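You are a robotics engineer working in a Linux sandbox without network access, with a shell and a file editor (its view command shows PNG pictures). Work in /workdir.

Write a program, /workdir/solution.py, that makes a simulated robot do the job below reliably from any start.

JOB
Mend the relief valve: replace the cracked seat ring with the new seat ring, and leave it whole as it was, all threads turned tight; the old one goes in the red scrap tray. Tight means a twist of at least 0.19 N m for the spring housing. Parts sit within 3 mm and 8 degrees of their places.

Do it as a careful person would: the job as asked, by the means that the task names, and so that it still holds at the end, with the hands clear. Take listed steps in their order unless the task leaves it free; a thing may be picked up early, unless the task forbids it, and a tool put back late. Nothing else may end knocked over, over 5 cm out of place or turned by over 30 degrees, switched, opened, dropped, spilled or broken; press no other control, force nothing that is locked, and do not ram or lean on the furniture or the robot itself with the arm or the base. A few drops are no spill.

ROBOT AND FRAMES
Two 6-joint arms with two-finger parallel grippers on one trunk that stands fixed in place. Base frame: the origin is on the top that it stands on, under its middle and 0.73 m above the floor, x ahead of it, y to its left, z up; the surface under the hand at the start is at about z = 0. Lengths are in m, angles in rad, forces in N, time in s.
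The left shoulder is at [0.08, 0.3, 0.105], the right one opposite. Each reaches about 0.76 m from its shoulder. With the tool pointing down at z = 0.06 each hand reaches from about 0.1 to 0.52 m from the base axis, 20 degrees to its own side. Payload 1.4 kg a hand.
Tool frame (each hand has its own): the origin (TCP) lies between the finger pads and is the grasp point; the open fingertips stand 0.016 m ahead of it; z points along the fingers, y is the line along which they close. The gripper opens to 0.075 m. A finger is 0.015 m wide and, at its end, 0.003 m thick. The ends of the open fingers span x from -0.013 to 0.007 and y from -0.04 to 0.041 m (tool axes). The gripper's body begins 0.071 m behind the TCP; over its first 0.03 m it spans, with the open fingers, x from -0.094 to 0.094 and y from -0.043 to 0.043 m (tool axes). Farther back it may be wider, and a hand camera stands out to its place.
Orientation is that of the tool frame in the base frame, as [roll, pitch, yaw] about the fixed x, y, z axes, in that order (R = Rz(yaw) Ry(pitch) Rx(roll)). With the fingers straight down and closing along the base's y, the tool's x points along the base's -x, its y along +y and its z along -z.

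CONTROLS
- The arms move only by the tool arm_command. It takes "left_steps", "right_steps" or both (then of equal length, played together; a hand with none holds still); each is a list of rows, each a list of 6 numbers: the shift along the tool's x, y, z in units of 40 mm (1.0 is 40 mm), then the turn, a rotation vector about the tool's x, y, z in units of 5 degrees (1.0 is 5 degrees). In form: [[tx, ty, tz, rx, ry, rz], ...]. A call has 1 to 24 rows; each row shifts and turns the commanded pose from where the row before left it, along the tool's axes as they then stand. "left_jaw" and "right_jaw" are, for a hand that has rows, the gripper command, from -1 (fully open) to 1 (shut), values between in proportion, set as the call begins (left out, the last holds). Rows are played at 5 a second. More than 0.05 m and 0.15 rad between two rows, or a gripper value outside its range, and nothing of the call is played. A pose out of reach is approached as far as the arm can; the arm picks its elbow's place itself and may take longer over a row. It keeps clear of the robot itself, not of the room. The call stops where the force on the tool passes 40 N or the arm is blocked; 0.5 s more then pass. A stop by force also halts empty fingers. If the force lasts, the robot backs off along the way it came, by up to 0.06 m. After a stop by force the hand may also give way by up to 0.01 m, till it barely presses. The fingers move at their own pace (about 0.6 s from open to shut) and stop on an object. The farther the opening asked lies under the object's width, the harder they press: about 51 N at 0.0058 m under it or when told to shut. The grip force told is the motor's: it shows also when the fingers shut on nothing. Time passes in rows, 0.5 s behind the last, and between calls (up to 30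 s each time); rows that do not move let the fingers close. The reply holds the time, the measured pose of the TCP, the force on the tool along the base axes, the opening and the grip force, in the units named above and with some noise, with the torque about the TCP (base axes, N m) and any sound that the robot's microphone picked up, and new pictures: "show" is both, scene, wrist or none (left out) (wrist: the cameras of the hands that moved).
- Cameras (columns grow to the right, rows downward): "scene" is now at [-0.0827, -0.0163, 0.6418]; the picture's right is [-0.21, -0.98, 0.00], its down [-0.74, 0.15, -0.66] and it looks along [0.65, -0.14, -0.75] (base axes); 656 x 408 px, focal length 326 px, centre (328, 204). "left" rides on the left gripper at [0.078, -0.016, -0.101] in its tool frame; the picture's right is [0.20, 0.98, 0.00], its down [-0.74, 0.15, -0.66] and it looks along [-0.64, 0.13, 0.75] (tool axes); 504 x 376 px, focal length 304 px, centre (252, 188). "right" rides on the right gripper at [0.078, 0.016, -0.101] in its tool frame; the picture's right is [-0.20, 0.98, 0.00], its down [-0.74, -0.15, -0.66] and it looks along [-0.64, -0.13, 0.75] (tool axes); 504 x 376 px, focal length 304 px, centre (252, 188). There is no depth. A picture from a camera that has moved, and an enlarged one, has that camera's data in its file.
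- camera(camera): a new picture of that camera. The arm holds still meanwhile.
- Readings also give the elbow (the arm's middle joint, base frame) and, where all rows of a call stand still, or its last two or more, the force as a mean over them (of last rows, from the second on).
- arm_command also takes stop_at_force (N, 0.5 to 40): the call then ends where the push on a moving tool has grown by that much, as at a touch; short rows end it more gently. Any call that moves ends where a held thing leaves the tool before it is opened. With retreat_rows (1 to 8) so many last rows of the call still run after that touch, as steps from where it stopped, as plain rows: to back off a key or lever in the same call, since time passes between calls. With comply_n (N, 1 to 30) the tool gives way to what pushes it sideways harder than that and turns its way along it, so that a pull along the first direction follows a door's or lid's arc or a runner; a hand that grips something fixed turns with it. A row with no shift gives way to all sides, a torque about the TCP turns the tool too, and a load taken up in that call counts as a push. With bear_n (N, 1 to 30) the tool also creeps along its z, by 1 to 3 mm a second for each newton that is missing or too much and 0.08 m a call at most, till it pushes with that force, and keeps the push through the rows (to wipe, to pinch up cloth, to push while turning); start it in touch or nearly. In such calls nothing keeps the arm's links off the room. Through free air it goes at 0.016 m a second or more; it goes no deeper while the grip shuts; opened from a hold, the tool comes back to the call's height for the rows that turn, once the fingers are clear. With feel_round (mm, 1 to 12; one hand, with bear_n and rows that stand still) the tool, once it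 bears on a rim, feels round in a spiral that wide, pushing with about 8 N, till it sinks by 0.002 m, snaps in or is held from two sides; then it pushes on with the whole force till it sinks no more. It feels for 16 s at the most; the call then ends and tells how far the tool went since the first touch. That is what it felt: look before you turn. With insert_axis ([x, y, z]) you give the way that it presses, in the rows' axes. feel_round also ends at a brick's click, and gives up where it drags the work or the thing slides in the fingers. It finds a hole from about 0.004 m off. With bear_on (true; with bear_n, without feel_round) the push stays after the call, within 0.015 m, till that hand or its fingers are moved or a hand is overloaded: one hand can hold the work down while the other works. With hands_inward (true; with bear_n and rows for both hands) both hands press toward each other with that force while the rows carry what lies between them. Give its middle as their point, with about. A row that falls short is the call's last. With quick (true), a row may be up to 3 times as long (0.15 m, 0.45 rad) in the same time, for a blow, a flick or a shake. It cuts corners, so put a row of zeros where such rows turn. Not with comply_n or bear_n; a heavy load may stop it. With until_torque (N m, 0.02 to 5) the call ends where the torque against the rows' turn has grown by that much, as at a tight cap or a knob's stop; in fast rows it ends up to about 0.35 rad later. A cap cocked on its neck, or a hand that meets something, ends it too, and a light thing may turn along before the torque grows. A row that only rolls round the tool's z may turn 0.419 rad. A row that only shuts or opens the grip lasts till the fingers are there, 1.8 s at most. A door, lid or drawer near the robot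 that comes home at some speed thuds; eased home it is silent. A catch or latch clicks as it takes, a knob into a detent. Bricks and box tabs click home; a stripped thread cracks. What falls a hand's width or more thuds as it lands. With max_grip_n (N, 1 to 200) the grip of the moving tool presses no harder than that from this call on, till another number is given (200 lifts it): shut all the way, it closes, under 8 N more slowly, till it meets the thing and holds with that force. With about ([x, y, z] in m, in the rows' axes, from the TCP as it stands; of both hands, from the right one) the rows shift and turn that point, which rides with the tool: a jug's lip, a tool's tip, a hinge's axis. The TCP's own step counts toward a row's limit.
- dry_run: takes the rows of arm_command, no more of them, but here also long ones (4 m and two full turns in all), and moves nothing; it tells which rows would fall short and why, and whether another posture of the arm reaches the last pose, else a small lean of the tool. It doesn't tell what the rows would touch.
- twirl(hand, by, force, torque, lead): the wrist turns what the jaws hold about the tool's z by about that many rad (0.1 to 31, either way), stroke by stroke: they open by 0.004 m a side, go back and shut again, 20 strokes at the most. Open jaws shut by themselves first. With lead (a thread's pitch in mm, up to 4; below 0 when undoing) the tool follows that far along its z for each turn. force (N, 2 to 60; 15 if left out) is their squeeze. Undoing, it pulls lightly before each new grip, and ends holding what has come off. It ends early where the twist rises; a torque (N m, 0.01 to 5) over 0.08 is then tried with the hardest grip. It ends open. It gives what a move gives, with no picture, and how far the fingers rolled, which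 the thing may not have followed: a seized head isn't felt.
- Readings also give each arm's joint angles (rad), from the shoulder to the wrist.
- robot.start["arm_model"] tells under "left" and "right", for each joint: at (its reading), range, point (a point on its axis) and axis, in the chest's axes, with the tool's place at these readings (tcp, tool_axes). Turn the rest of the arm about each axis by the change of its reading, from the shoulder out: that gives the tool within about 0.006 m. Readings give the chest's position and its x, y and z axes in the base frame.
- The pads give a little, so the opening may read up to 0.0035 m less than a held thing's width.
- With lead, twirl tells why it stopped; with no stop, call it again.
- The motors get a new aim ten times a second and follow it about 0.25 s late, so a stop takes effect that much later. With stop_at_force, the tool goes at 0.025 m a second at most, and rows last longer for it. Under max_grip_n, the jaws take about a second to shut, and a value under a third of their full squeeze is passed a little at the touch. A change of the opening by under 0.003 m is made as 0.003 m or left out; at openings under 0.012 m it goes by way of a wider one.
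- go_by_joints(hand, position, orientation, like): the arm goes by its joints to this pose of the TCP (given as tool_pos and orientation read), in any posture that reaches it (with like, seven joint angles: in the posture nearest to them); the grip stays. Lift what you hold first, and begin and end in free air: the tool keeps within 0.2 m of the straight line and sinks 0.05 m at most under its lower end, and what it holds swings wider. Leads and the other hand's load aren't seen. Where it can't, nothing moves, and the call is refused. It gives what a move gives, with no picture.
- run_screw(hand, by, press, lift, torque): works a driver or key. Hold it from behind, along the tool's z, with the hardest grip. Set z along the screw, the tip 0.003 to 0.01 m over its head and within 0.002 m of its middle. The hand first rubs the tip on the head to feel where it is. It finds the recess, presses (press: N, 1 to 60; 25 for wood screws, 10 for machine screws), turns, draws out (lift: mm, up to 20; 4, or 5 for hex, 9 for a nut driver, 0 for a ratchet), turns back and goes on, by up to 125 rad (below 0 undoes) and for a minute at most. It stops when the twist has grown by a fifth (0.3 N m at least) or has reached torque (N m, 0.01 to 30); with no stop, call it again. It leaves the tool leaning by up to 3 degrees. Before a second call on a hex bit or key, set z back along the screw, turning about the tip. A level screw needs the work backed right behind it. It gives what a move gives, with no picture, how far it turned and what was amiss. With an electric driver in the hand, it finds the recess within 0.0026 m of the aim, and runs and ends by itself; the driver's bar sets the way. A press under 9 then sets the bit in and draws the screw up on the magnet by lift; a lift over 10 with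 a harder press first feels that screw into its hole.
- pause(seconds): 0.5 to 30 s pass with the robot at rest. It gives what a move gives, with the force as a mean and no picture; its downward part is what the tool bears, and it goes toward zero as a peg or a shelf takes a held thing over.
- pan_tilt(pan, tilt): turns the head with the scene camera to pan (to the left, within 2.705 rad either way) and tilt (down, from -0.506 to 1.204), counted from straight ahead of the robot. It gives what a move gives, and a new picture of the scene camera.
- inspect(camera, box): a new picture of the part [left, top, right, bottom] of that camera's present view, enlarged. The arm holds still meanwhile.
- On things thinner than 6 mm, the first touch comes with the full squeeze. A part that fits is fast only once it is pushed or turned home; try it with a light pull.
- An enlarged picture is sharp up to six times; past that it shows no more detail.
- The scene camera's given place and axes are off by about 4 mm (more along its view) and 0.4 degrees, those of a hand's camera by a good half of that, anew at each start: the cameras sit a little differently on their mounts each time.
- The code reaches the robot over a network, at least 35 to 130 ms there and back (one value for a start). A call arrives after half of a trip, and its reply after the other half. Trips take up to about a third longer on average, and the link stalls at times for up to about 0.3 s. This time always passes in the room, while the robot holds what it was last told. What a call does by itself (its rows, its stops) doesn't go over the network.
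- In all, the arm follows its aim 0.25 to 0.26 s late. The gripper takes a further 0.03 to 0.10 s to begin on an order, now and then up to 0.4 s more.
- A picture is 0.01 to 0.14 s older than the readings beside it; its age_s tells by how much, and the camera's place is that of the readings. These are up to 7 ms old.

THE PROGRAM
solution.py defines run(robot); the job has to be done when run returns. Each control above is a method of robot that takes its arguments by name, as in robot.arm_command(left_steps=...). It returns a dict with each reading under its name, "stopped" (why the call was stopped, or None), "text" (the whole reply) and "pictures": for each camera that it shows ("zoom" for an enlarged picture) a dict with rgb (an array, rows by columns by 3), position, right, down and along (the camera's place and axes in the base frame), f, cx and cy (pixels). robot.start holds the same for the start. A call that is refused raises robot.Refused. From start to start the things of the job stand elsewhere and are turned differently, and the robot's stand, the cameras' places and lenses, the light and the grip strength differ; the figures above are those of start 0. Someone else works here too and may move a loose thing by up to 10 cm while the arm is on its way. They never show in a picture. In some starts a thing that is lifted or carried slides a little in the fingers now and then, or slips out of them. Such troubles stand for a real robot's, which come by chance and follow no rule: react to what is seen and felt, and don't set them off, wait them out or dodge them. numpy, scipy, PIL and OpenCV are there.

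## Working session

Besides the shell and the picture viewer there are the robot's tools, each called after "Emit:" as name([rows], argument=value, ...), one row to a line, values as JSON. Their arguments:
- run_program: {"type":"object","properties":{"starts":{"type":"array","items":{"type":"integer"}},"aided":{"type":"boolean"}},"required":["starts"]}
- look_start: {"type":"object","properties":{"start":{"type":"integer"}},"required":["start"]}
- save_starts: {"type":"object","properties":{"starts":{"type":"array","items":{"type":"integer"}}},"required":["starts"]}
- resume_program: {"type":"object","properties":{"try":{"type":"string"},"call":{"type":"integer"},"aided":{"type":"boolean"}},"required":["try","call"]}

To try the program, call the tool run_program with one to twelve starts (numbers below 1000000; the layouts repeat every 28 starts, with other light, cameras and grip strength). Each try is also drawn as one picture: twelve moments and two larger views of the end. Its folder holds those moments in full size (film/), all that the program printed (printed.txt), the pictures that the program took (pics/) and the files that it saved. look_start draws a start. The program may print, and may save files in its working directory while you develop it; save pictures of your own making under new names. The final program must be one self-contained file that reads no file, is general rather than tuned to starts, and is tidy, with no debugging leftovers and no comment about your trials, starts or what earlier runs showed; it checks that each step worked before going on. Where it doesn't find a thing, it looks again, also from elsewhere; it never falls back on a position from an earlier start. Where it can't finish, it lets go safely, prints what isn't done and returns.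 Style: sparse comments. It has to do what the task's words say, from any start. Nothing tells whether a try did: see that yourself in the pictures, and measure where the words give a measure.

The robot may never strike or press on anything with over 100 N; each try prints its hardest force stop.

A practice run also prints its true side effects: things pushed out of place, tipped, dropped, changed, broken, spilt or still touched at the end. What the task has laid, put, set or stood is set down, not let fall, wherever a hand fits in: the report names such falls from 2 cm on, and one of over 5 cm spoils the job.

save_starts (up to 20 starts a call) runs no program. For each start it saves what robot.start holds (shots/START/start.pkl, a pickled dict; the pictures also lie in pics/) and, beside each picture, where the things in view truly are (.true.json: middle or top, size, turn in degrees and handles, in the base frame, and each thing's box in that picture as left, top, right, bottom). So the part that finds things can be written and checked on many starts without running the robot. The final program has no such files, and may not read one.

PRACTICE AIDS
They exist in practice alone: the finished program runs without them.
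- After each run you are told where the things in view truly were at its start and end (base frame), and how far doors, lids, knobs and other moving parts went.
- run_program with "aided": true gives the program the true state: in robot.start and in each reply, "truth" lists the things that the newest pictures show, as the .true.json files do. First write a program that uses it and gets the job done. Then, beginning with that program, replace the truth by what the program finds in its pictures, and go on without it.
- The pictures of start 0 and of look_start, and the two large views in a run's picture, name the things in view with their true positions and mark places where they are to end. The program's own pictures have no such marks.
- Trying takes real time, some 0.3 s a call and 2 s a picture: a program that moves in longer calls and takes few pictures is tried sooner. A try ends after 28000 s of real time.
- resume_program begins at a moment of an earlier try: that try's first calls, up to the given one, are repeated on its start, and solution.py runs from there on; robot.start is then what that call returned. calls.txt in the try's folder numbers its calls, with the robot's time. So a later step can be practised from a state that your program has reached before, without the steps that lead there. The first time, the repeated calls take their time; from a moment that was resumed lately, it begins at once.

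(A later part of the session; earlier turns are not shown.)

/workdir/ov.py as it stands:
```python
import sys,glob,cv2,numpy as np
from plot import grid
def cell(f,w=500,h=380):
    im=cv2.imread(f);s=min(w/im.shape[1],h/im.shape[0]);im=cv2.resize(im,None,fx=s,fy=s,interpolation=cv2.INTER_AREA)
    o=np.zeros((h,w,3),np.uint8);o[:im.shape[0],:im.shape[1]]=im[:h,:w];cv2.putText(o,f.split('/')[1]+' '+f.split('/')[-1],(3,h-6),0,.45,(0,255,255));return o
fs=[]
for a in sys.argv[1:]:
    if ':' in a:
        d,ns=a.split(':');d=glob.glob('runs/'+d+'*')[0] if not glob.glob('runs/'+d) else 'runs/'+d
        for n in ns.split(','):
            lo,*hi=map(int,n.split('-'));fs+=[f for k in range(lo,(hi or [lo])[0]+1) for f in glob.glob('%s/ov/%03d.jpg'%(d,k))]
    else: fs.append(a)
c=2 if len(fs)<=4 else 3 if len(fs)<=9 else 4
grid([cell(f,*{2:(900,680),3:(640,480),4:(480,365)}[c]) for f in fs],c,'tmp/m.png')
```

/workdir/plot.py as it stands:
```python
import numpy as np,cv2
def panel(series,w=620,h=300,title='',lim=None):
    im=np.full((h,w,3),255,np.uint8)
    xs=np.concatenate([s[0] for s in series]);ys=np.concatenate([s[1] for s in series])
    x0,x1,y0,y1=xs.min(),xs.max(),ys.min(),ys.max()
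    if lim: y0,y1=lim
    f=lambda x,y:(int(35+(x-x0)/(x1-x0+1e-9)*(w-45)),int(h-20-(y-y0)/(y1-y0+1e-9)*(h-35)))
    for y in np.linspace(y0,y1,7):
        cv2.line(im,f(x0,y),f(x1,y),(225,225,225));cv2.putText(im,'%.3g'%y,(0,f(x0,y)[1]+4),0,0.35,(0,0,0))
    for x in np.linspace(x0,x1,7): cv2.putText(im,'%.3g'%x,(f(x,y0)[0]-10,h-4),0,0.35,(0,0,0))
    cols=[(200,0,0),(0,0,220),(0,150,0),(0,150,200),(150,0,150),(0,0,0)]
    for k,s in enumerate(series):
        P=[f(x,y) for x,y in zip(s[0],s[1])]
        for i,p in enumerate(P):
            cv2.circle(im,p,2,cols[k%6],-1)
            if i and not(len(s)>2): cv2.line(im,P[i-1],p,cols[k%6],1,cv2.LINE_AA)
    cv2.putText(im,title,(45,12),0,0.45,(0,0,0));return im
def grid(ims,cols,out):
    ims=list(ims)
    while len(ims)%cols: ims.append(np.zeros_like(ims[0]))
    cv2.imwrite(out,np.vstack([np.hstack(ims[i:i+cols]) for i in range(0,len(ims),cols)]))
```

Emit:
run_program(starts=[224,225,226,227,228,229,230,231,232,233,234,235])

```text
start 224: the program ran to its end; ended at 425 s after 275 calls; force stops 0; side effects: none; picture: runs/055_start224/film.png
truly, at the start (base frame, m): spring housing middle [0.33, -0.02, 0.097], turned -90.0 degrees; scrap top [0.259, -0.209, 0.004], turned -99.0 degrees; small parts board middle [0.34, 0.2, 0.015], turned -90.0 degrees; red scrap tray middle [0.259, -0.209, 0.018], turned -99.0 degrees; hex key set middle [0.54, 0.4, 0.014], turned -80.0 degrees; spring clamp middle [0.369, 0.5, 0.012], turned -20.0 degrees; ear defenders middle [0.42, -0.51, 0.041], turned -78.0 degrees; relief valve leaflet middle [0.572, -0.092, 0.133], turned -87.0 degrees
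truly, at the end (base frame, m): new seat ring middle [0.396, -0.013, 0.006], turned -110.0 degrees; valve spring middle [0.128, 0.046, 0.036], turned -133.0 degrees; spring button middle [0.128, 0.046, 0.059], turned -133.0 degrees; spring housing middle [0.186, -0.027, 0.047], turned -55.0 degrees; cracked seat ring middle [0.261, -0.21, 0.01], turned -112.0 degrees; scrap top [0.259, -0.209, 0.004], turned -99.0 degrees; small parts board middle [0.34, 0.2, 0.015], turned -90.0 degrees; ear defenders middle [0.42, -0.51, 0.041], turned -78.0 degrees; red scrap tray middle [0.259, -0.209, 0.018], turned -99.0 degrees; spring clamp middle [0.369, 0.5, 0.012], turned -20.0 degrees; hex key set middle [0.54, 0.4, 0.014], turned -80.0 degrees; relief valve leaflet middle [0.572, -0.092, 0.133], turned -87.0 degrees
motion.Trouble: the new seat ring cannot be got hold of

start 225: the program ran to its end; ended at 850 s after 461 calls; force stops 0; side effects: none; picture: runs/055_start225/film.png
truly, at the start (base frame, m): new seat ring middle [0.235, 0.106, 0.006], turned 126.0 degrees; spring housing middle [0.33, 0.18, 0.097], turned -90.0 degrees; scrap top [0.329, -0.14, 0.004], turned -97.0 degrees; ear defenders middle [0.42, -0.31, 0.041], turned -78.0 degrees; small parts board middle [0.34, 0.4, 0.015], turned -90.0 degrees; red scrap tray middle [0.329, -0.14, 0.018], turned -97.0 degrees; relief valve leaflet middle [0.56, 0.105, 0.133], turned -101.0 degrees; hex key set middle [0.54, 0.6, 0.014], turned -80.0 degrees; spring clamp middle [0.369, 0.7, 0.012], turned -20.0 degrees
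truly, at the end (base frame, m): spring housing middle [0.33, 0.18, 0.097], turned -96.0 degrees; cracked seat ring middle [0.333, -0.139, 0.01], turned -122.0 degrees; scrap top [0.332, -0.143, 0.004], turned -97.0 degrees; ear defenders middle [0.42, -0.31, 0.041], turned -78.0 degrees; small parts board middle [0.34, 0.4, 0.015], turned -90.0 degrees; red scrap tray middle [0.332, -0.143, 0.018], turned -97.0 degrees; spring clamp middle [0.369, 0.7, 0.012], turned -20.0 degrees; hex key set middle [0.54, 0.6, 0.014], turned -80.0 degrees; relief valve leaflet middle [0.56, 0.105, 0.133], turned -101.0 degrees
motion.Trouble: the spring housing does not come tight

start 226: the program ran to its end; ended at 638 s after 386 calls; force stops 0; side effects: none; picture: runs/055_start226/film.png
truly, at the start (base frame, m): new seat ring middle [0.237, -0.038, 0.006], turned -57.0 degrees; spring housing middle [0.33, -0.02, 0.097], turned -90.0 degrees; scrap top [0.356, -0.222, 0.004], turned -104.0 degrees; red scrap tray middle [0.356, -0.222, 0.018], turned -104.0 degrees; small parts board middle [0.34, 0.2, 0.015], turned -90.0 degrees; hex key set middle [0.54, 0.4, 0.014], turned -80.0 degrees; spring clamp middle [0.369, 0.5, 0.012], turned -20.0 degrees; ear defenders middle [0.42, -0.51, 0.041], turned -78.0 degrees; relief valve leaflet middle [0.592, -0.131, 0.133], turned -91.0 degrees
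truly, at the end (base frame, m): spring housing middle [0.33, -0.02, 0.097], turned -92.0 degrees; cracked seat ring middle [0.355, -0.225, 0.01], turned -121.0 degrees; scrap top [0.356, -0.222, 0.004], turned -104.0 degrees; small parts board middle [0.34, 0.2, 0.015], turned -90.0 degrees; red scrap tray middle [0.356, -0.222, 0.018], turned -104.0 degrees; ear defenders middle [0.42, -0.51, 0.041], turned -78.0 degrees; spring clamp middle [0.369, 0.5, 0.012], turned -20.0 degrees; hex key set middle [0.54, 0.4, 0.014], turned -80.0 degrees; relief valve leaflet middle [0.592, -0.131, 0.133], turned -91.0 degrees

start 227: the program ran to its end; ended at 796 s after 440 calls; force stops 0; side effects: none; picture: runs/055_start227/film.png
truly, at the start (base frame, m): new seat ring middle [0.262, 0.027, 0.006], turned 68.0 degrees; spring housing middle [0.33, 0.18, 0.097], turned -90.0 degrees; scrap top [0.372, -0.132, 0.004], turned -67.0 degrees; ear defenders middle [0.42, -0.31, 0.041], turned -78.0 degrees; small parts board middle [0.34, 0.4, 0.015], turned -90.0 degrees; red scrap tray middle [0.372, -0.132, 0.018], turned -67.0 degrees; relief valve leaflet middle [0.604, 0.085, 0.133], turned -85.0 degrees; hex key set middle [0.54, 0.6, 0.014], turned -80.0 degrees; spring clamp middle [0.369, 0.7, 0.012], turned -20.0 degrees
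truly, at the end (base frame, m): valve poppet middle [0.331, 0.18, 0.101], turned -89.0 degrees; spring plate middle [0.33, 0.18, 0.086], turned -89.0 degrees; spring housing middle [0.33, 0.18, 0.097], turned -91.0 degrees; cracked seat ring middle [0.373, -0.133, 0.01], turned -126.0 degrees; scrap top [0.373, -0.133, 0.004], turned -67.0 degrees; ear defenders middle [0.42, -0.31, 0.041], turned -78.0 degrees; small parts board middle [0.34, 0.4, 0.015], turned -90.0 degrees; red scrap tray middle [0.373, -0.133, 0.018], turned -67.0 degrees; spring clamp middle [0.369, 0.7, 0.012], turned -20.0 degrees; hex key set middle [0.54, 0.6, 0.014], turned -80.0 degrees
motion.Trouble: the spring housing does not come tight

start 228: the program ran to its end; ended at 596 s after 310 calls; force stops 0; side effects: none; picture: runs/055_start228/film.png
truly, at the start (base frame, m): new seat ring middle [0.229, 0.007, 0.006], turned -173.0 degrees; spring housing middle [0.33, -0.02, 0.097], turned -90.0 degrees; scrap top [0.288, -0.186, 0.004], turned 7.0 degrees; small parts board middle [0.34, 0.2, 0.015], turned -90.0 degrees; red scrap tray middle [0.288, -0.186, 0.018], turned 7.0 degrees; hex key set middle [0.54, 0.4, 0.014], turned -80.0 degrees; spring clamp middle [0.369, 0.5, 0.012], turned -20.0 degrees; ear defenders middle [0.42, -0.51, 0.041], turned -78.0 degrees; relief valve leaflet middle [0.612, -0.145, 0.133], turned -94.0 degrees; air silencer middle [0.35, 0.705, 0.044], turned -90.0 degrees; wheel valve middle [0.261, 0.713, 0.045], turned -98.0 degrees
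truly, at the end (base frame, m): spring housing middle [0.33, -0.02, 0.097], turned -91.0 degrees; cracked seat ring middle [0.291, -0.185, 0.01], turned -109.0 degrees; scrap top [0.288, -0.186, 0.004], turned 7.0 degrees; small parts board middle [0.34, 0.2, 0.015], turned -90.0 degrees; ear defenders middle [0.42, -0.51, 0.041], turned -78.0 degrees; red scrap tray middle [0.288, -0.186, 0.018], turned 7.0 degrees; spring clamp middle [0.369, 0.5, 0.012], turned -20.0 degrees; hex key set middle [0.54, 0.4, 0.014], turned -80.0 degrees; relief valve leaflet middle [0.612, -0.145, 0.133], turned -94.0 degrees

start 229: the program ran to its end; ended at 600 s after 330 calls; force stops 0; side effects: none; picture: runs/055_start229/film.png
truly, at the start (base frame, m): new seat ring middle [0.251, -0.111, 0.006], turned 75.0 degrees; spring housing middle [0.33, -0.02, 0.097], turned -90.0 degrees; scrap top [0.317, -0.221, 0.004], turned -87.0 degrees; small parts board middle [0.34, 0.2, 0.015], turned -90.0 degrees; red scrap tray middle [0.317, -0.221, 0.018], turned -87.0 degrees; hex key set middle [0.54, 0.4, 0.014], turned -80.0 degrees; spring clamp middle [0.369, 0.5, 0.012], turned -20.0 degrees; ear defenders middle [0.42, -0.51, 0.041], turned -78.0 degrees; relief valve leaflet middle [0.549, 0.003, 0.133], turned -89.0 degrees
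truly, at the end (base frame, m): spring housing middle [0.33, -0.02, 0.097], turned -91.0 degrees; cracked seat ring middle [0.318, -0.222, 0.01], turned -119.0 degrees; scrap top [0.317, -0.221, 0.004], turned -87.0 degrees; red scrap tray middle [0.317, -0.221, 0.018], turned -87.0 degrees; small parts board middle [0.34, 0.2, 0.015], turned -90.0 degrees; ear defenders middle [0.42, -0.51, 0.041], turned -78.0 degrees; spring clamp middle [0.369, 0.5, 0.012], turned -20.0 degrees; hex key set middle [0.54, 0.4, 0.014], turned -80.0 degrees; relief valve leaflet middle [0.549, 0.003, 0.133], turned -89.0 degrees

start 230: the program ran to its end; ended at 784 s after 418 calls; force stops 0; side effects: none; picture: runs/055_start230/film.png
truly, at the start (base frame, m): new seat ring middle [0.227, 0.238, 0.006], turned -133.0 degrees; spring housing middle [0.33, 0.18, 0.097], turned -90.0 degrees; scrap top [0.343, -0.117, 0.004], turned -64.0 degrees; ear defenders middle [0.42, -0.31, 0.041], turned -78.0 degrees; small parts board middle [0.34, 0.4, 0.015], turned -90.0 degrees; red scrap tray middle [0.343, -0.117, 0.018], turned -64.0 degrees; relief valve leaflet middle [0.592, 0.071, 0.133], turned -99.0 degrees; hex key set middle [0.54, 0.6, 0.014], turned -80.0 degrees; spring clamp middle [0.369, 0.7, 0.012], turned -20.0 degrees
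truly, at the end (base frame, m): valve poppet middle [0.331, 0.18, 0.101], turned -90.0 degrees; spring plate middle [0.331, 0.18, 0.086], turned -90.0 degrees; spring housing middle [0.33, 0.18, 0.097], turned -90.0 degrees; cracked seat ring middle [0.344, -0.116, 0.01], turned -125.0 degrees; scrap top [0.343, -0.117, 0.004], turned -64.0 degrees; ear defenders middle [0.42, -0.31, 0.041], turned -78.0 degrees; small parts board middle [0.34, 0.4, 0.015], turned -90.0 degrees; red scrap tray middle [0.343, -0.117, 0.018], turned -64.0 degrees; spring clamp middle [0.369, 0.7, 0.012], turned -20.0 degrees; hex key set middle [0.54, 0.6, 0.014], turned -80.0 degrees; relief valve leaflet middle [0.592, 0.071, 0.133], turned -99.0 degrees
motion.Trouble: the spring housing does not come tight

start 231: the program ran to its end; ended at 808 s after 429 calls; force stops 0; side effects: none; picture: runs/055_start231/film.png
truly, at the start (base frame, m): new seat ring middle [0.325, -0.016, 0.006], turned 150.0 degrees; spring housing middle [0.33, 0.18, 0.097], turned -90.0 degrees; scrap top [0.283, -0.127, 0.004], turned -95.0 degrees; ear defenders middle [0.42, -0.31, 0.041], turned -78.0 degrees; small parts board middle [0.34, 0.4, 0.015], turned -90.0 degrees; red scrap tray middle [0.283, -0.127, 0.018], turned -95.0 degrees; relief valve leaflet middle [0.581, 0.047, 0.133], turned -80.0 degrees; hex key set middle [0.54, 0.6, 0.014], turned -80.0 degrees; spring clamp middle [0.369, 0.7, 0.012], turned -20.0 degrees
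truly, at the end (base frame, m): spring housing middle [0.33, 0.18, 0.097], turned -90.0 degrees; cracked seat ring middle [0.279, -0.127, 0.01], turned -131.0 degrees; scrap top [0.276, -0.131, 0.004], turned -95.0 degrees; ear defenders middle [0.42, -0.31, 0.041], turned -78.0 degrees; small parts board middle [0.34, 0.4, 0.015], turned -90.0 degrees; red scrap tray middle [0.276, -0.131, 0.018], turned -95.0 degrees; spring clamp middle [0.369, 0.7, 0.012], turned -20.0 degrees; hex key set middle [0.54, 0.6, 0.014], turned -80.0 degrees; relief valve leaflet middle [0.581, 0.047, 0.133], turned -80.0 degrees
motion.Trouble: the spring housing does not come tight

start 232: the program ran to its end; ended at 721 s after 358 calls; force stops 0; side effects: none; picture: runs/055_start232/film.png
truly, at the start (base frame, m): new seat ring middle [0.424, 0.066, 0.006], turned 86.0 degrees; spring housing middle [0.33, -0.02, 0.097], turned -90.0 degrees; scrap top [0.373, -0.186, 0.004], turned 0.0 degrees; small parts board middle [0.34, 0.2, 0.015], turned -90.0 degrees; red scrap tray middle [0.373, -0.186, 0.018], turned 0.0 degrees; hex key set middle [0.54, 0.4, 0.014], turned -80.0 degrees; spring clamp middle [0.369, 0.5, 0.012], turned -20.0 degrees; ear defenders middle [0.42, -0.51, 0.041], turned -78.0 degrees; relief valve leaflet middle [0.573, 0.107, 0.133], turned -90.0 degrees
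truly, at the end (base frame, m): spring housing middle [0.33, -0.02, 0.097], turned -92.0 degrees; cracked seat ring middle [0.373, -0.187, 0.01], turned -115.0 degrees; scrap top [0.373, -0.186, 0.004], turned 0.0 degrees; small parts board middle [0.34, 0.2, 0.015], turned -90.0 degrees; red scrap tray middle [0.373, -0.186, 0.018], turned 0.0 degrees; ear defenders middle [0.42, -0.51, 0.041], turned -78.0 degrees; spring clamp middle [0.369, 0.5, 0.012], turned -20.0 degrees; hex key set middle [0.54, 0.4, 0.014], turned -80.0 degrees; relief valve leaflet middle [0.573, 0.107, 0.133], turned -90.0 degrees

start 233: the program ran to its end; ended at 639 s after 373 calls; force stops 0; side effects: none; picture: runs/055_start233/film.png
truly, at the start (base frame, m): new seat ring middle [0.447, 0.033, 0.006], turned 123.0 degrees; spring housing middle [0.33, -0.02, 0.097], turned -90.0 degrees; scrap top [0.244, -0.226, 0.004], turned -127.0 degrees; small parts board middle [0.34, 0.2, 0.015], turned -90.0 degrees; red scrap tray middle [0.244, -0.226, 0.018], turned -127.0 degrees; hex key set middle [0.54, 0.4, 0.014], turned -80.0 degrees; spring clamp middle [0.369, 0.5, 0.012], turned -20.0 degrees; ear defenders middle [0.42, -0.51, 0.041], turned -78.0 degrees; relief valve leaflet middle [0.591, -0.034, 0.133], turned -86.0 degrees
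truly, at the end (base frame, m): spring housing middle [0.33, -0.02, 0.097], turned -91.0 degrees; cracked seat ring middle [0.244, -0.229, 0.01], turned -137.0 degrees; scrap top [0.244, -0.226, 0.004], turned -127.0 degrees; small parts board middle [0.34, 0.2, 0.015], turned -90.0 degrees; ear defenders middle [0.42, -0.51, 0.041], turned -78.0 degrees; red scrap tray middle [0.244, -0.226, 0.018], turned -127.0 degrees; spring clamp middle [0.369, 0.5, 0.012], turned -20.0 degrees; hex key set middle [0.54, 0.4, 0.014], turned -80.0 degrees; relief valve leaflet middle [0.591, -0.034, 0.133], turned -86.0 degrees

start 234: the program ran to its end; ended at 628 s after 382 calls; force stops 0; side effects: none; picture: runs/055_start234/film.png
truly, at the start (base frame, m): new seat ring middle [0.408, 0.024, 0.006], turned -24.0 degrees; spring housing middle [0.33, -0.02, 0.097], turned -90.0 degrees; scrap top [0.168, -0.104, 0.004], turned -52.0 degrees; small parts board middle [0.34, 0.2, 0.015], turned -90.0 degrees; hex key set middle [0.54, 0.4, 0.014], turned -80.0 degrees; spring clamp middle [0.369, 0.5, 0.012], turned -20.0 degrees; ear defenders middle [0.42, -0.51, 0.041], turned -78.0 degrees; relief valve leaflet middle [0.59, 0.076, 0.133], turned -93.0 degrees; red scrap tray middle [0.168, -0.104, 0.018], turned -52.0 degrees; air silencer middle [0.35, 0.705, 0.044], turned -90.0 degrees; wheel valve middle [0.261, 0.713, 0.045], turned -98.0 degrees
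truly, at the end (base frame, m): spring housing middle [0.33, -0.02, 0.097], turned -91.0 degrees; cracked seat ring middle [0.17, -0.105, 0.01], turned -74.0 degrees; scrap top [0.168, -0.104, 0.004], turned -52.0 degrees; small parts board middle [0.34, 0.2, 0.015], turned -90.0 degrees; ear defenders middle [0.42, -0.51, 0.041], turned -78.0 degrees; spring clamp middle [0.369, 0.5, 0.012], turned -20.0 degrees; hex key set middle [0.54, 0.4, 0.014], turned -80.0 degrees; relief valve leaflet middle [0.59, 0.076, 0.133], turned -93.0 degrees; red scrap tray middle [0.168, -0.104, 0.018], turned -52.0 degrees

start 235: the program ran to its end; ended at 660 s after 345 calls; force stops 0; side effects: none; picture: runs/055_start235/film.png
truly, at the start (base frame, m): new seat ring middle [0.412, -0.104, 0.006], turned -84.0 degrees; spring housing middle [0.33, -0.02, 0.097], turned -90.0 degrees; scrap top [0.161, 0.004, 0.004], turned -60.0 degrees; small parts board middle [0.34, 0.2, 0.015], turned -90.0 degrees; hex key set middle [0.54, 0.4, 0.014], turned -80.0 degrees; spring clamp middle [0.369, 0.5, 0.012], turned -20.0 degrees; ear defenders middle [0.42, -0.51, 0.041], turned -78.0 degrees; relief valve leaflet middle [0.593, -0.146, 0.133], turned -93.0 degrees; red scrap tray middle [0.161, 0.004, 0.018], turned -60.0 degrees
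truly, at the end (base frame, m): spring housing middle [0.33, -0.02, 0.097], turned -91.0 degrees; cracked seat ring middle [0.162, 0.001, 0.01], turned -64.0 degrees; scrap top [0.161, 0.004, 0.004], turned -60.0 degrees; small parts board middle [0.34, 0.2, 0.015], turned -90.0 degrees; ear defenders middle [0.42, -0.51, 0.041], turned -78.0 degrees; spring clamp middle [0.369, 0.5, 0.012], turned -20.0 degrees; hex key set middle [0.54, 0.4, 0.014], turned -80.0 degrees; relief valve leaflet middle [0.593, -0.146, 0.133], turned -93.0 degrees; red scrap tray middle [0.161, 0.004, 0.018], turned -60.0 degrees
```

```bash
cd /workdir && for r in 225 227 230 231 226; do echo "## $r"; sed -n '/== screw_on/,$p' runs/055_start$r/log.txt | grep -a 'stroke\|STOP\|SOUND' | tail -n +9 | head -24 | cut -c1-140; done
```

```text
## 225
[360 609] stroke 1.14 -> -1.73 (-2.01) Mz -0.13 op 43.5
[364 622]   STOP arm_command stopped in row 16 (left hand): the torque grew by the amount asked; the commanded pose is now the measured one
[364 622] stroke -0.16 -> -0.37 (-0.76) Mz 0.0 op 43.2
[368 631]   STOP arm_command stopped in row 14 (left hand): the torque grew by the amount asked; the commanded pose is now the measured one
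[368 631] stroke -0.16 -> -0.36 (-0.76) Mz 0.01 op 43.2
[372 640]   STOP arm_command stopped in row 13 (left hand): the torque grew by the amount asked; the commanded pose is now the measured one
[372 640] stroke -0.16 -> -0.36 (-0.76) Mz 0.05 op 43.2
[376 650]   STOP arm_command stopped in row 3 (left hand): the torque grew by the amount asked; the commanded pose is now the measured one
[376 650] stroke 1.14 -> 1.02 (-2.01) Mz -0.13 op 44.5
[380 661]   STOP arm_command stopped in row 16 (left hand): the torque grew by the amount asked; the commanded pose is now the measured one
[380 661] stroke -0.16 -> -0.37 (-0.76) Mz 0.02 op 43.2
[384 670]   STOP arm_command stopped in row 14 (left hand): the torque grew by the amount asked; the commanded pose is now the measured one
[384 670] stroke -0.16 -> -0.37 (-0.76) Mz 0.0 op 43.2
[388 681]   STOP arm_command stopped in row 14 (left hand): the torque grew by the amount asked; the commanded pose is now the measured one
[388 681] stroke -0.16 -> -0.36 (-0.76) Mz 0.02 op 43.2
[392 690]   STOP arm_command stopped in row 3 (left hand): the torque grew by the amount asked; the commanded pose is now the measured one
[392 690] stroke 1.14 -> 1.03 (-2.01) Mz -0.05 op 44.5
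[396 702]   STOP arm_command stopped in row 16 (left hand): the torque grew by the amount asked; the commanded pose is now the measured one
[396 702] stroke -0.16 -> -0.37 (-0.76) Mz 0.03 op 43.2
[400 710]   STOP arm_command stopped in row 13 (left hand): the torque grew by the amount asked; the commanded pose is now the measured one
[400 710] stroke -0.16 -> -0.36 (-0.76) Mz 0.03 op 43.2
[404 720]   STOP arm_command stopped in row 13 (left hand): the torque grew by the amount asked; the commanded pose is now the measured one
[404 720] stroke -0.16 -> -0.36 (-0.76) Mz 0.02 op 43.2
[408 729]   STOP arm_command stopped in row 3 (left hand): the torque grew by the amount asked; the commanded pose is now the measured one
## 227
[336 572] stroke 1.18 -> -1.69 (-2.02) Mz -0.17 op 43.6
[341 584]   STOP arm_command stopped in row 11 (left hand): the torque grew by the amount asked; the commanded pose is now the measured one
[341 584] stroke -0.12 -> -0.26 (-0.72) Mz -0.07 op 43.3
[345 592]   STOP arm_command stopped in row 11 (left hand): the torque grew by the amount asked; the commanded pose is now the measured one
[345 592] stroke -0.12 -> -0.26 (-0.72) Mz -0.02 op 43.3
[350 602]   STOP arm_command stopped in row 11 (left hand): the torque grew by the amount asked; the commanded pose is now the measured one
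[350 602] stroke -0.12 -> -0.27 (-0.72) Mz 0.02 op 43.3
[354 611]   STOP arm_command stopped in row 3 (left hand): the torque grew by the amount asked; the commanded pose is now the measured one
[354 611] stroke 1.18 -> 1.15 (-2.02) Mz 0.03 op 44.7
[358 621]   STOP arm_command stopped in row 12 (left hand): the torque grew by the amount asked; the commanded pose is now the measured one
[358 621] stroke -0.12 -> -0.27 (-0.72) Mz 0.0 op 43.3
[362 630]   STOP arm_command stopped in row 10 (left hand): the torque grew by the amount asked; the commanded pose is now the measured one
[362 630] stroke -0.12 -> -0.26 (-0.72) Mz 0.08 op 43.3
[366 638]   STOP arm_command stopped in row 10 (left hand): the torque grew by the amount asked; the commanded pose is now the measured one
[366 638] stroke -0.12 -> -0.26 (-0.72) Mz -0.01 op 43.3
[370 648]   STOP arm_command stopped in row 3 (left hand): the torque grew by the amount asked; the commanded pose is now the measured one
[370 648] stroke 1.18 -> 1.08 (-2.02) Mz -0.18 op 44.9
[374 658]   STOP arm_command stopped in row 12 (left hand): the torque grew by the amount asked; the commanded pose is now the measured one
[374 658] stroke -0.12 -> -0.26 (-0.72) Mz 0.02 op 43.3
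[378 667]   STOP arm_command stopped in row 10 (left hand): the torque grew by the amount asked; the commanded pose is now the measured one
[378 667] stroke -0.12 -> -0.26 (-0.72) Mz -0.04 op 43.3
[382 675]   STOP arm_command stopped in row 10 (left hand): the torque grew by the amount asked; the commanded pose is now the measured one
[382 675] stroke -0.12 -> -0.26 (-0.72) Mz 0.05 op 43.3
[386 684]   STOP arm_command stopped in row 3 (left hand): the torque grew by the amount asked; the commanded pose is now the measured one
## 230
[317 558] stroke 1.20 -> -1.73 (-2.00) Mz -0.05 op 43.3
[321 570]   STOP arm_command stopped in row 14 (left hand): the torque grew by the amount asked; the commanded pose is now the measured one
[321 570] stroke -0.10 -> -0.28 (-0.70) Mz 0.0 op 43.3
[325 579]   STOP arm_command stopped in row 11 (left hand): the torque grew by the amount asked; the commanded pose is now the measured one
[325 579] stroke -0.10 -> -0.26 (-0.70) Mz 0.01 op 43.3
[329 588]   STOP arm_command stopped in row 10 (left hand): the torque grew by the amount asked; the commanded pose is now the measured one
[329 588] stroke -0.10 -> -0.27 (-0.70) Mz 0.03 op 43.3
[333 597]   STOP arm_command stopped in row 3 (left hand): the torque grew by the amount asked; the commanded pose is now the measured one
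[333 597] stroke 1.20 -> 1.17 (-2.00) Mz -0.06 op 44.4
[337 609]   STOP arm_command stopped in row 15 (left hand): the torque grew by the amount asked; the commanded pose is now the measured one
[337 609] stroke -0.10 -> -0.28 (-0.70) Mz 0.13 op 43.3
[341 617]   STOP arm_command stopped in row 11 (left hand): the torque grew by the amount asked; the commanded pose is now the measured one
[341 617] stroke -0.10 -> -0.27 (-0.70) Mz 0.07 op 43.3
[345 625]   STOP arm_command stopped in row 11 (left hand): the torque grew by the amount asked; the commanded pose is now the measured one
[345 625] stroke -0.10 -> -0.27 (-0.70) Mz 0.03 op 43.3
[349 634]   STOP arm_command stopped in row 2 (left hand): the torque grew by the amount asked; the commanded pose is now the measured one
[349 634] stroke 1.20 -> 1.19 (-2.00) Mz -0.16 op 44.2
[353 645]   STOP arm_command stopped in row 13 (left hand): the torque grew by the amount asked; the commanded pose is now the measured one
[353 645] stroke -0.10 -> -0.27 (-0.70) Mz 0.04 op 43.3
[357 654]   STOP arm_command stopped in row 11 (left hand): the torque grew by the amount asked; the commanded pose is now the measured one
[357 654] stroke -0.10 -> -0.27 (-0.70) Mz 0.02 op 43.3
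[361 663]   STOP arm_command stopped in row 11 (left hand): the torque grew by the amount asked; the commanded pose is now the measured one
[361 663] stroke -0.10 -> -0.27 (-0.70) Mz -0.02 op 43.3
[365 672]   STOP arm_command stopped in row 3 (left hand): the torque grew by the amount asked; the commanded pose is now the measured one
## 231
[327 579] stroke 1.19 -> -1.69 (-2.01) Mz -0.06 op 43.4
[331 590]   STOP arm_command stopped in row 12 (left hand): the torque grew by the amount asked; the commanded pose is now the measured one
[331 590] stroke -0.11 -> -0.27 (-0.71) Mz -0.02 op 43.2
[335 599]   STOP arm_command stopped in row 11 (left hand): the torque grew by the amount asked; the commanded pose is now the measured one
[335 599] stroke -0.11 -> -0.26 (-0.71) Mz 0.03 op 43.2
[339 608]   STOP arm_command stopped in row 12 (left hand): the torque grew by the amount asked; the commanded pose is now the measured one
[339 608] stroke -0.11 -> -0.26 (-0.71) Mz -0.04 op 43.2
[343 618]   STOP arm_command stopped in row 3 (left hand): the torque grew by the amount asked; the commanded pose is now the measured one
[343 618] stroke 1.19 -> 1.15 (-2.01) Mz -0.06 op 44.6
[347 628]   STOP arm_command stopped in row 13 (left hand): the torque grew by the amount asked; the commanded pose is now the measured one
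[347 628] stroke -0.11 -> -0.27 (-0.71) Mz 0.03 op 43.2
[351 638]   STOP arm_command stopped in row 10 (left hand): the torque grew by the amount asked; the commanded pose is now the measured one
[351 638] stroke -0.11 -> -0.26 (-0.71) Mz -0.01 op 43.2
[355 646]   STOP arm_command stopped in row 11 (left hand): the torque grew by the amount asked; the commanded pose is now the measured one
[355 646] stroke -0.11 -> -0.26 (-0.71) Mz -0.05 op 43.2
[359 655]   STOP arm_command stopped in row 3 (left hand): the torque grew by the amount asked; the commanded pose is now the measured one
[359 655] stroke 1.19 -> 1.13 (-2.01) Mz -0.06 op 44.6
[363 666]   STOP arm_command stopped in row 12 (left hand): the torque grew by the amount asked; the commanded pose is now the measured one
[363 666] stroke -0.11 -> -0.27 (-0.71) Mz 0.02 op 43.2
[367 674]   STOP arm_command stopped in row 10 (left hand): the torque grew by the amount asked; the commanded pose is now the measured one
[367 674] stroke -0.11 -> -0.26 (-0.71) Mz 0.01 op 43.2
[371 683]   STOP arm_command stopped in row 11 (left hand): the torque grew by the amount asked; the commanded pose is now the measured one
[371 683] stroke -0.11 -> -0.26 (-0.71) Mz -0.03 op 43.2
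[375 692]   STOP arm_command stopped in row 3 (left hand): the torque grew by the amount asked; the commanded pose is now the measured one
## 226
[370 599] stroke 2.13 -> -0.57 (-0.57) Mz 0.08 op 43.4
[374 613]   STOP arm_command stopped in row 10 (right hand): the torque grew by the amount asked; the commanded pose is now the measured one
[374 613] stroke 2.13 -> 0.99 (-0.57) Mz -0.16 op 43.4
[378 627]   STOP arm_command stopped in row 24 (right hand): the torque grew by the amount asked; the commanded pose is now the measured one
[378 627] stroke 1.08 -> 0.74 (0.48) Mz 0.05 op 43.2
[382 632]   STOP arm_command stopped in row 4 (right hand): the torque grew by the amount asked; the commanded pose is now the measured one
[382 632] stroke 1.08 -> 1.06 (0.48) Mz -0.07 op 44.6
```

```bash
cd /workdir && sed -n '/== fit_new_ring/,$p' runs/055_start224/log.txt | grep -av '^  File\|^    ' | cut -c1-150 | head -90; grep -a 'fit0' runs/055_start224/log.txt | head -12
```

```text
[146 272] == fit_new_ring
[149 274]   fit032 find sup 0.78 [-1.9  0.5 -0.1  0.   0.   0. ]
[151 276] choose [ 0.4  -0.02  0.  ] swing -0.60 lean 0.30 merit -0.2
[154 281]   fit033 close_in sup 0.99 [-0.6  0.5  0.5  0.   0.   0. ]
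[156 283]   fit034 close_in sup 0.94 [-0.2 -2.  -1.3  0.   0.   0. ]
[158 284]   fit035 close_in sup 0.00 [0. 0. 0. 0. 0. 0.]
[163 290]   fit036 find sup 0.79 [-1.9  0.5 -0.1  0.   0.   0. ]
[165 292] choose [ 0.4  -0.02  0.  ] swing -0.60 lean 0.30 merit -0.2
[168 297]   fit037 close_in sup 0.93 [ 0.8 -1.1  0.4  0.   0.   0. ]
[170 299]   fit038 close_in sup 0.90 [-1.1  0.7 -1.2  0.   0.   0. ]
[172 300]   fit039 close_in sup 0.00 [0. 0. 0. 0. 0. 0.]
[177 306]   fit040 find sup 0.79 [-1.9  0.5 -0.1  0.   0.   0. ]
[179 308] choose [ 0.4  -0.02  0.  ] swing -0.60 lean 0.30 merit -0.2
[182 313]   fit041 close_in sup 0.96 [-0.5  0.5  0.5  0.   0.   0. ]
[184 315]   fit042 close_in sup 0.91 [ 0.1 -1.3 -1.   0.   0.   0. ]
[186 316]   fit043 close_in sup 0.00 [0. 0. 0. 0. 0. 0.]
[191 322]   fit044 find sup 0.78 [-1.9  0.5 -0.1  0.   0.   0. ]
[193 324] choose [ 0.4  -0.02  0.  ] swing -0.60 lean 0.30 merit -0.2
[196 330]   fit045 close_in sup 0.96 [ 0.2 -0.6  0.2  0.   0.   0. ]
[198 331]   fit046 close_in sup 0.85 [-0.4 -0.1 -0.8  0.   0.   0. ]
[200 332]   fit047 close_in sup 0.00 [0. 0. 0. 0. 0. 0.]
[205 338]   fit048 find sup 0.76 [-1.9  0.5 -0.1  0.   0.   0. ]
[207 340] choose [ 0.4  -0.02  0.  ] swing -0.60 lean 0.30 merit -0.2
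[210 346]   fit049 close_in sup 0.96 [ 0.2 -0.8  0.4  0.   0.   0. ]
[212 347]   fit050 close_in sup 0.95 [-1.   0.2 -1.5  0.   0.   0. ]
[214 348]   fit051 close_in sup 0.00 [0. 0. 0. 0. 0. 0.]
[219 354]   fit052 find sup 0.78 [-1.9  0.5 -0.1  0.   0.   0. ]
[221 356] choose [ 0.4  -0.02  0.  ] swing -0.60 lean 0.30 merit -0.2
[224 362]   fit053 close_in sup 0.99 [-0.5  0.   0.2  0.   0.   0. ]
[226 363]   fit054 close_in sup 0.82 [ 0.2 -0.7 -0.6  0.   0.   0. ]
[228 364]   fit055 close_in sup 0.00 [0. 0. 0. 0. 0. 0.]
[233 370]   fit056 find sup 0.78 [-1.9  0.5 -0.1  0.   0.   0. ]
[235 372] choose [ 0.4  -0.02  0.  ] swing -0.60 lean 0.30 merit -0.2
[238 378]   fit057 close_in sup 0.97 [ 0.5 -1.1  0.3  0.   0.   0. ]
[240 379]   fit058 close_in sup 0.93 [-0.6  0.5 -1.   0.   0.   0. ]
[242 380]   fit059 close_in sup 0.00 [0. 0. 0. 0. 0. 0.]
[247 386]   fit060 find sup 0.78 [-1.9  0.5 -0.1  0.   0.   0. ]
[249 388] choose [ 0.4  -0.02  0.  ] swing -0.60 lean 0.30 merit -0.2
[252 394]   fit061 close_in sup 0.95 [ 0.3 -1.4  0.7  0.   0.   0. ]
[254 395]   fit062 close_in sup 0.91 [-0.6  0.8 -1.3  0.   0.   0. ]
[256 396]   fit063 close_in sup 0.00 [0. 0. 0. 0. 0. 0.]
[257 398] Traceback (most recent call last):
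motion.Trouble: the new seat ring cannot be got hold of

[257 398] == give_up
[261 404] choose [ 0.13 -0.11  0.  ] swing 1.40 lean 0.59 merit 0.4
[261 404] choose [0.13 0.04 0.  ] swing -0.40 lean 0.59 merit 3.0
[261 404] choose [ 0.09 -0.11  0.  ] swing -0.20 lean 0.59 merit 1.0
[261 404] choose [0.17 0.05 0.  ] swing 0.20 lean 0.59 merit 3.0
[261 404] choose [ 0.11 -0.07  0.  ] swing -0.40 lean 0.59 merit -1.4
[261 404] choose [ 0.05 -0.12  0.  ] swing -0.40 lean 0.59 merit 0.1
[264 410]   fit064 see_held sup 0.88 [ 0.4  0.  -1.1  7.8  5.4  0.1]
[264 410] held [1.04 0.24 9.23] axis [-0.56  0.   -0.83] op 26.9
[275 425] left offsets [ -3.64   3.94  -1.81 -25.55 -40.24 -54.09] shift [-3.24 -1.28  0.15]
[275 425] right offsets [ 1.92  4.37 -5.34 -9.1  43.47 -5.  ] shift [-4.19 -0.61 -0.12]
[275 425] end
[2 1]   fit001 find_valve sup 0.96 [ 1.1  0.2  0.   0.   0.  -6.5]
[3 1]   fit002 find_fingers sup 0.98 [-0.8 -1.3 -1.7  0.   0.   0. ]
[6 5]   fit003 find_fingers sup 1.00 [-0.   0.4 -2.4  0.   0.   0. ]
[11 9]   fit004 find sup 0.25 [ 7.7 -1.2  0.5  0.   0.   0. ]
[12 9]   fit005 find sup 0.22 [ 9.1 -1.7  0.5  0.   0.   0. ]
[13 9]   fit006 find sup 0.24 [ 1.6 -7.4 -0.   0.   0.   0. ]
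[14 9]   fit007 find sup 0.26 [-4.2 -0.4 -0.2  0.   0.   0. ]
[16 13]   fit008 calibrate.s sup 0.92 [ 5.8 19.6 -4.3 29.5 -1.  55. ]
[18 14]   fit009 calibrate.s sup 0.93 [ 2.3  0.   1.4 -0.3 -7.6  2.1]
[21 21]   fit010 calibrate.s sup 0.96 [-9.7  4.4 -4.8 15.7 39.1  3.4]
[23 25]   fit011 calibrate.s sup 0.83 [-2.3  0.1 -2.4 -0.6  7.9  0.5]
[25 27]   fit012 calibrate.s sup 0.98 [ 1.2  0.3  1.4  1.5 -4.9 -0.5]
```

View /workdir/runs/055_start224/film.png

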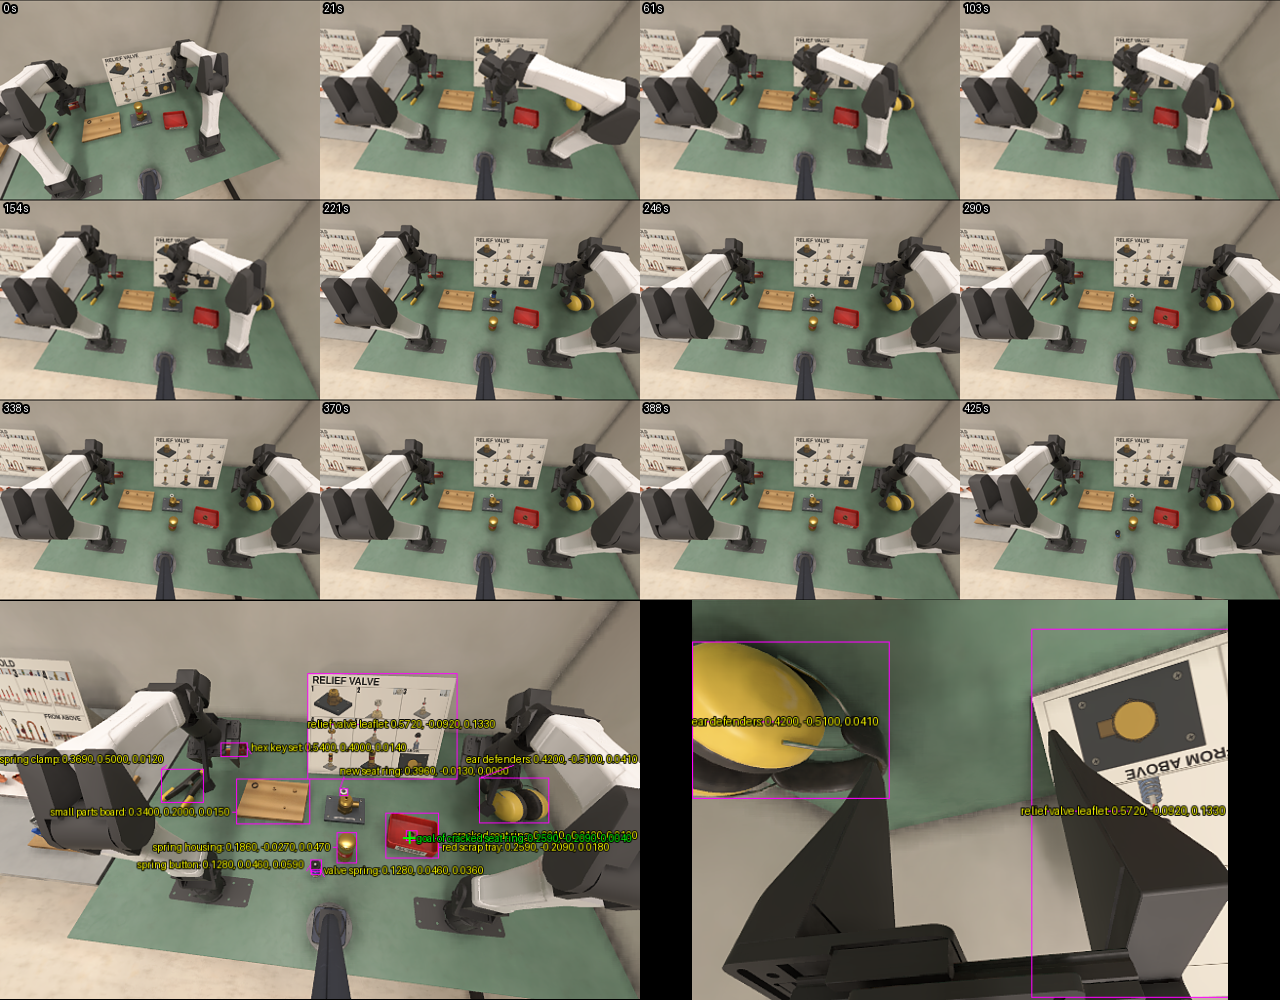

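```bash
cd /workdir && python ov.py 055_start224:32-35 && for d in runs/048_start140 runs/049_start168 runs/051_start196; do echo $d; sed -n '/== fit_new_ring/,/== fit_poppet/p' $d/log.txt | head -8 | cut -c1-120; done
```

```text
runs/048_start140
[142 252] == fit_new_ring
[145 254]   fit032 find sup 0.76 [-2.1 -0.2 -0.1  0.   0.   0. ]
[147 256] choose [ 0.4  -0.01  0.  ] swing -0.60 lean 0.15 merit 0.2
[150 261]   fit033 close_in sup 0.94 [-1.5 -1.  -0.7  0.   0.   0. ]
[152 263]   fit034 close_in sup 0.95 [ 0.8 -1.   0.1  0.   0.   0. ]
[154 264]   fit035 close_in sup 0.88 [ 0.2  0.  -0.5  0.   0.   0. ]
[165 275]   fit036 see_held sup 0.64 [  0.1  -0.1   0.2   1.5 -11.2  -0. ]
[165 275]   fit037 see_held sup 0.64 [  0.2  -0.1   8.1   2.5 -15.6  -0. ]
runs/049_start168
[142 256] == fit_new_ring
[145 257]   fit032 find sup 0.79 [-2.3 -1.1 -0.2  0.   0.   0. ]
[147 259] choose [ 0.4  -0.01  0.  ] swing -0.40 lean 0.15 merit 0.2
[150 264]   fit033 close_in sup 1.00 [-1.2 -1.5 -0.4  0.   0.   0. ]
[152 266]   fit034 close_in sup 0.90 [ 0.9 -1.2  0.3  0.   0.   0. ]
[154 267]   fit035 close_in sup 0.94 [-0.2  0.3 -0.6  0.   0.   0. ]
[159 273]   fit036 see_held sup 0.56 [ 0.3 -0.3  0.3 -0.7  7.   0. ]
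[159 273]   fit037 see_held sup 0.55 [ 0.2 -0.3  8.3 -2.2  9.6  0. ]
runs/051_start196
[147 270] == fit_new_ring
[150 272]   fit032 find sup 0.76 [-2.3  0.6 -0.2  0.   0.   0. ]
[152 274] choose [ 0.39 -0.02  0.  ] swing -0.60 lean 0.15 merit 0.2
[155 279]   fit033 close_in sup 0.98 [ 0.8 -1.8 -0.8  0.   0.   0. ]
[157 281]   fit034 close_in sup 0.95 [-0.2 -0.2 -0.   0.   0.   0. ]
[159 282]   fit035 close_in sup 0.96 [-0.1  0.  -1.   0.   0.   0. ]
[164 288]   fit036 see_held sup 0.43 [ 0.6  0.1  0.5 -1.  -0.3  0. ]
[164 288]   fit037 see_held sup 0.49 [ 10.9  -0.4   0.7 -28.3 244.6  -0.4]
```

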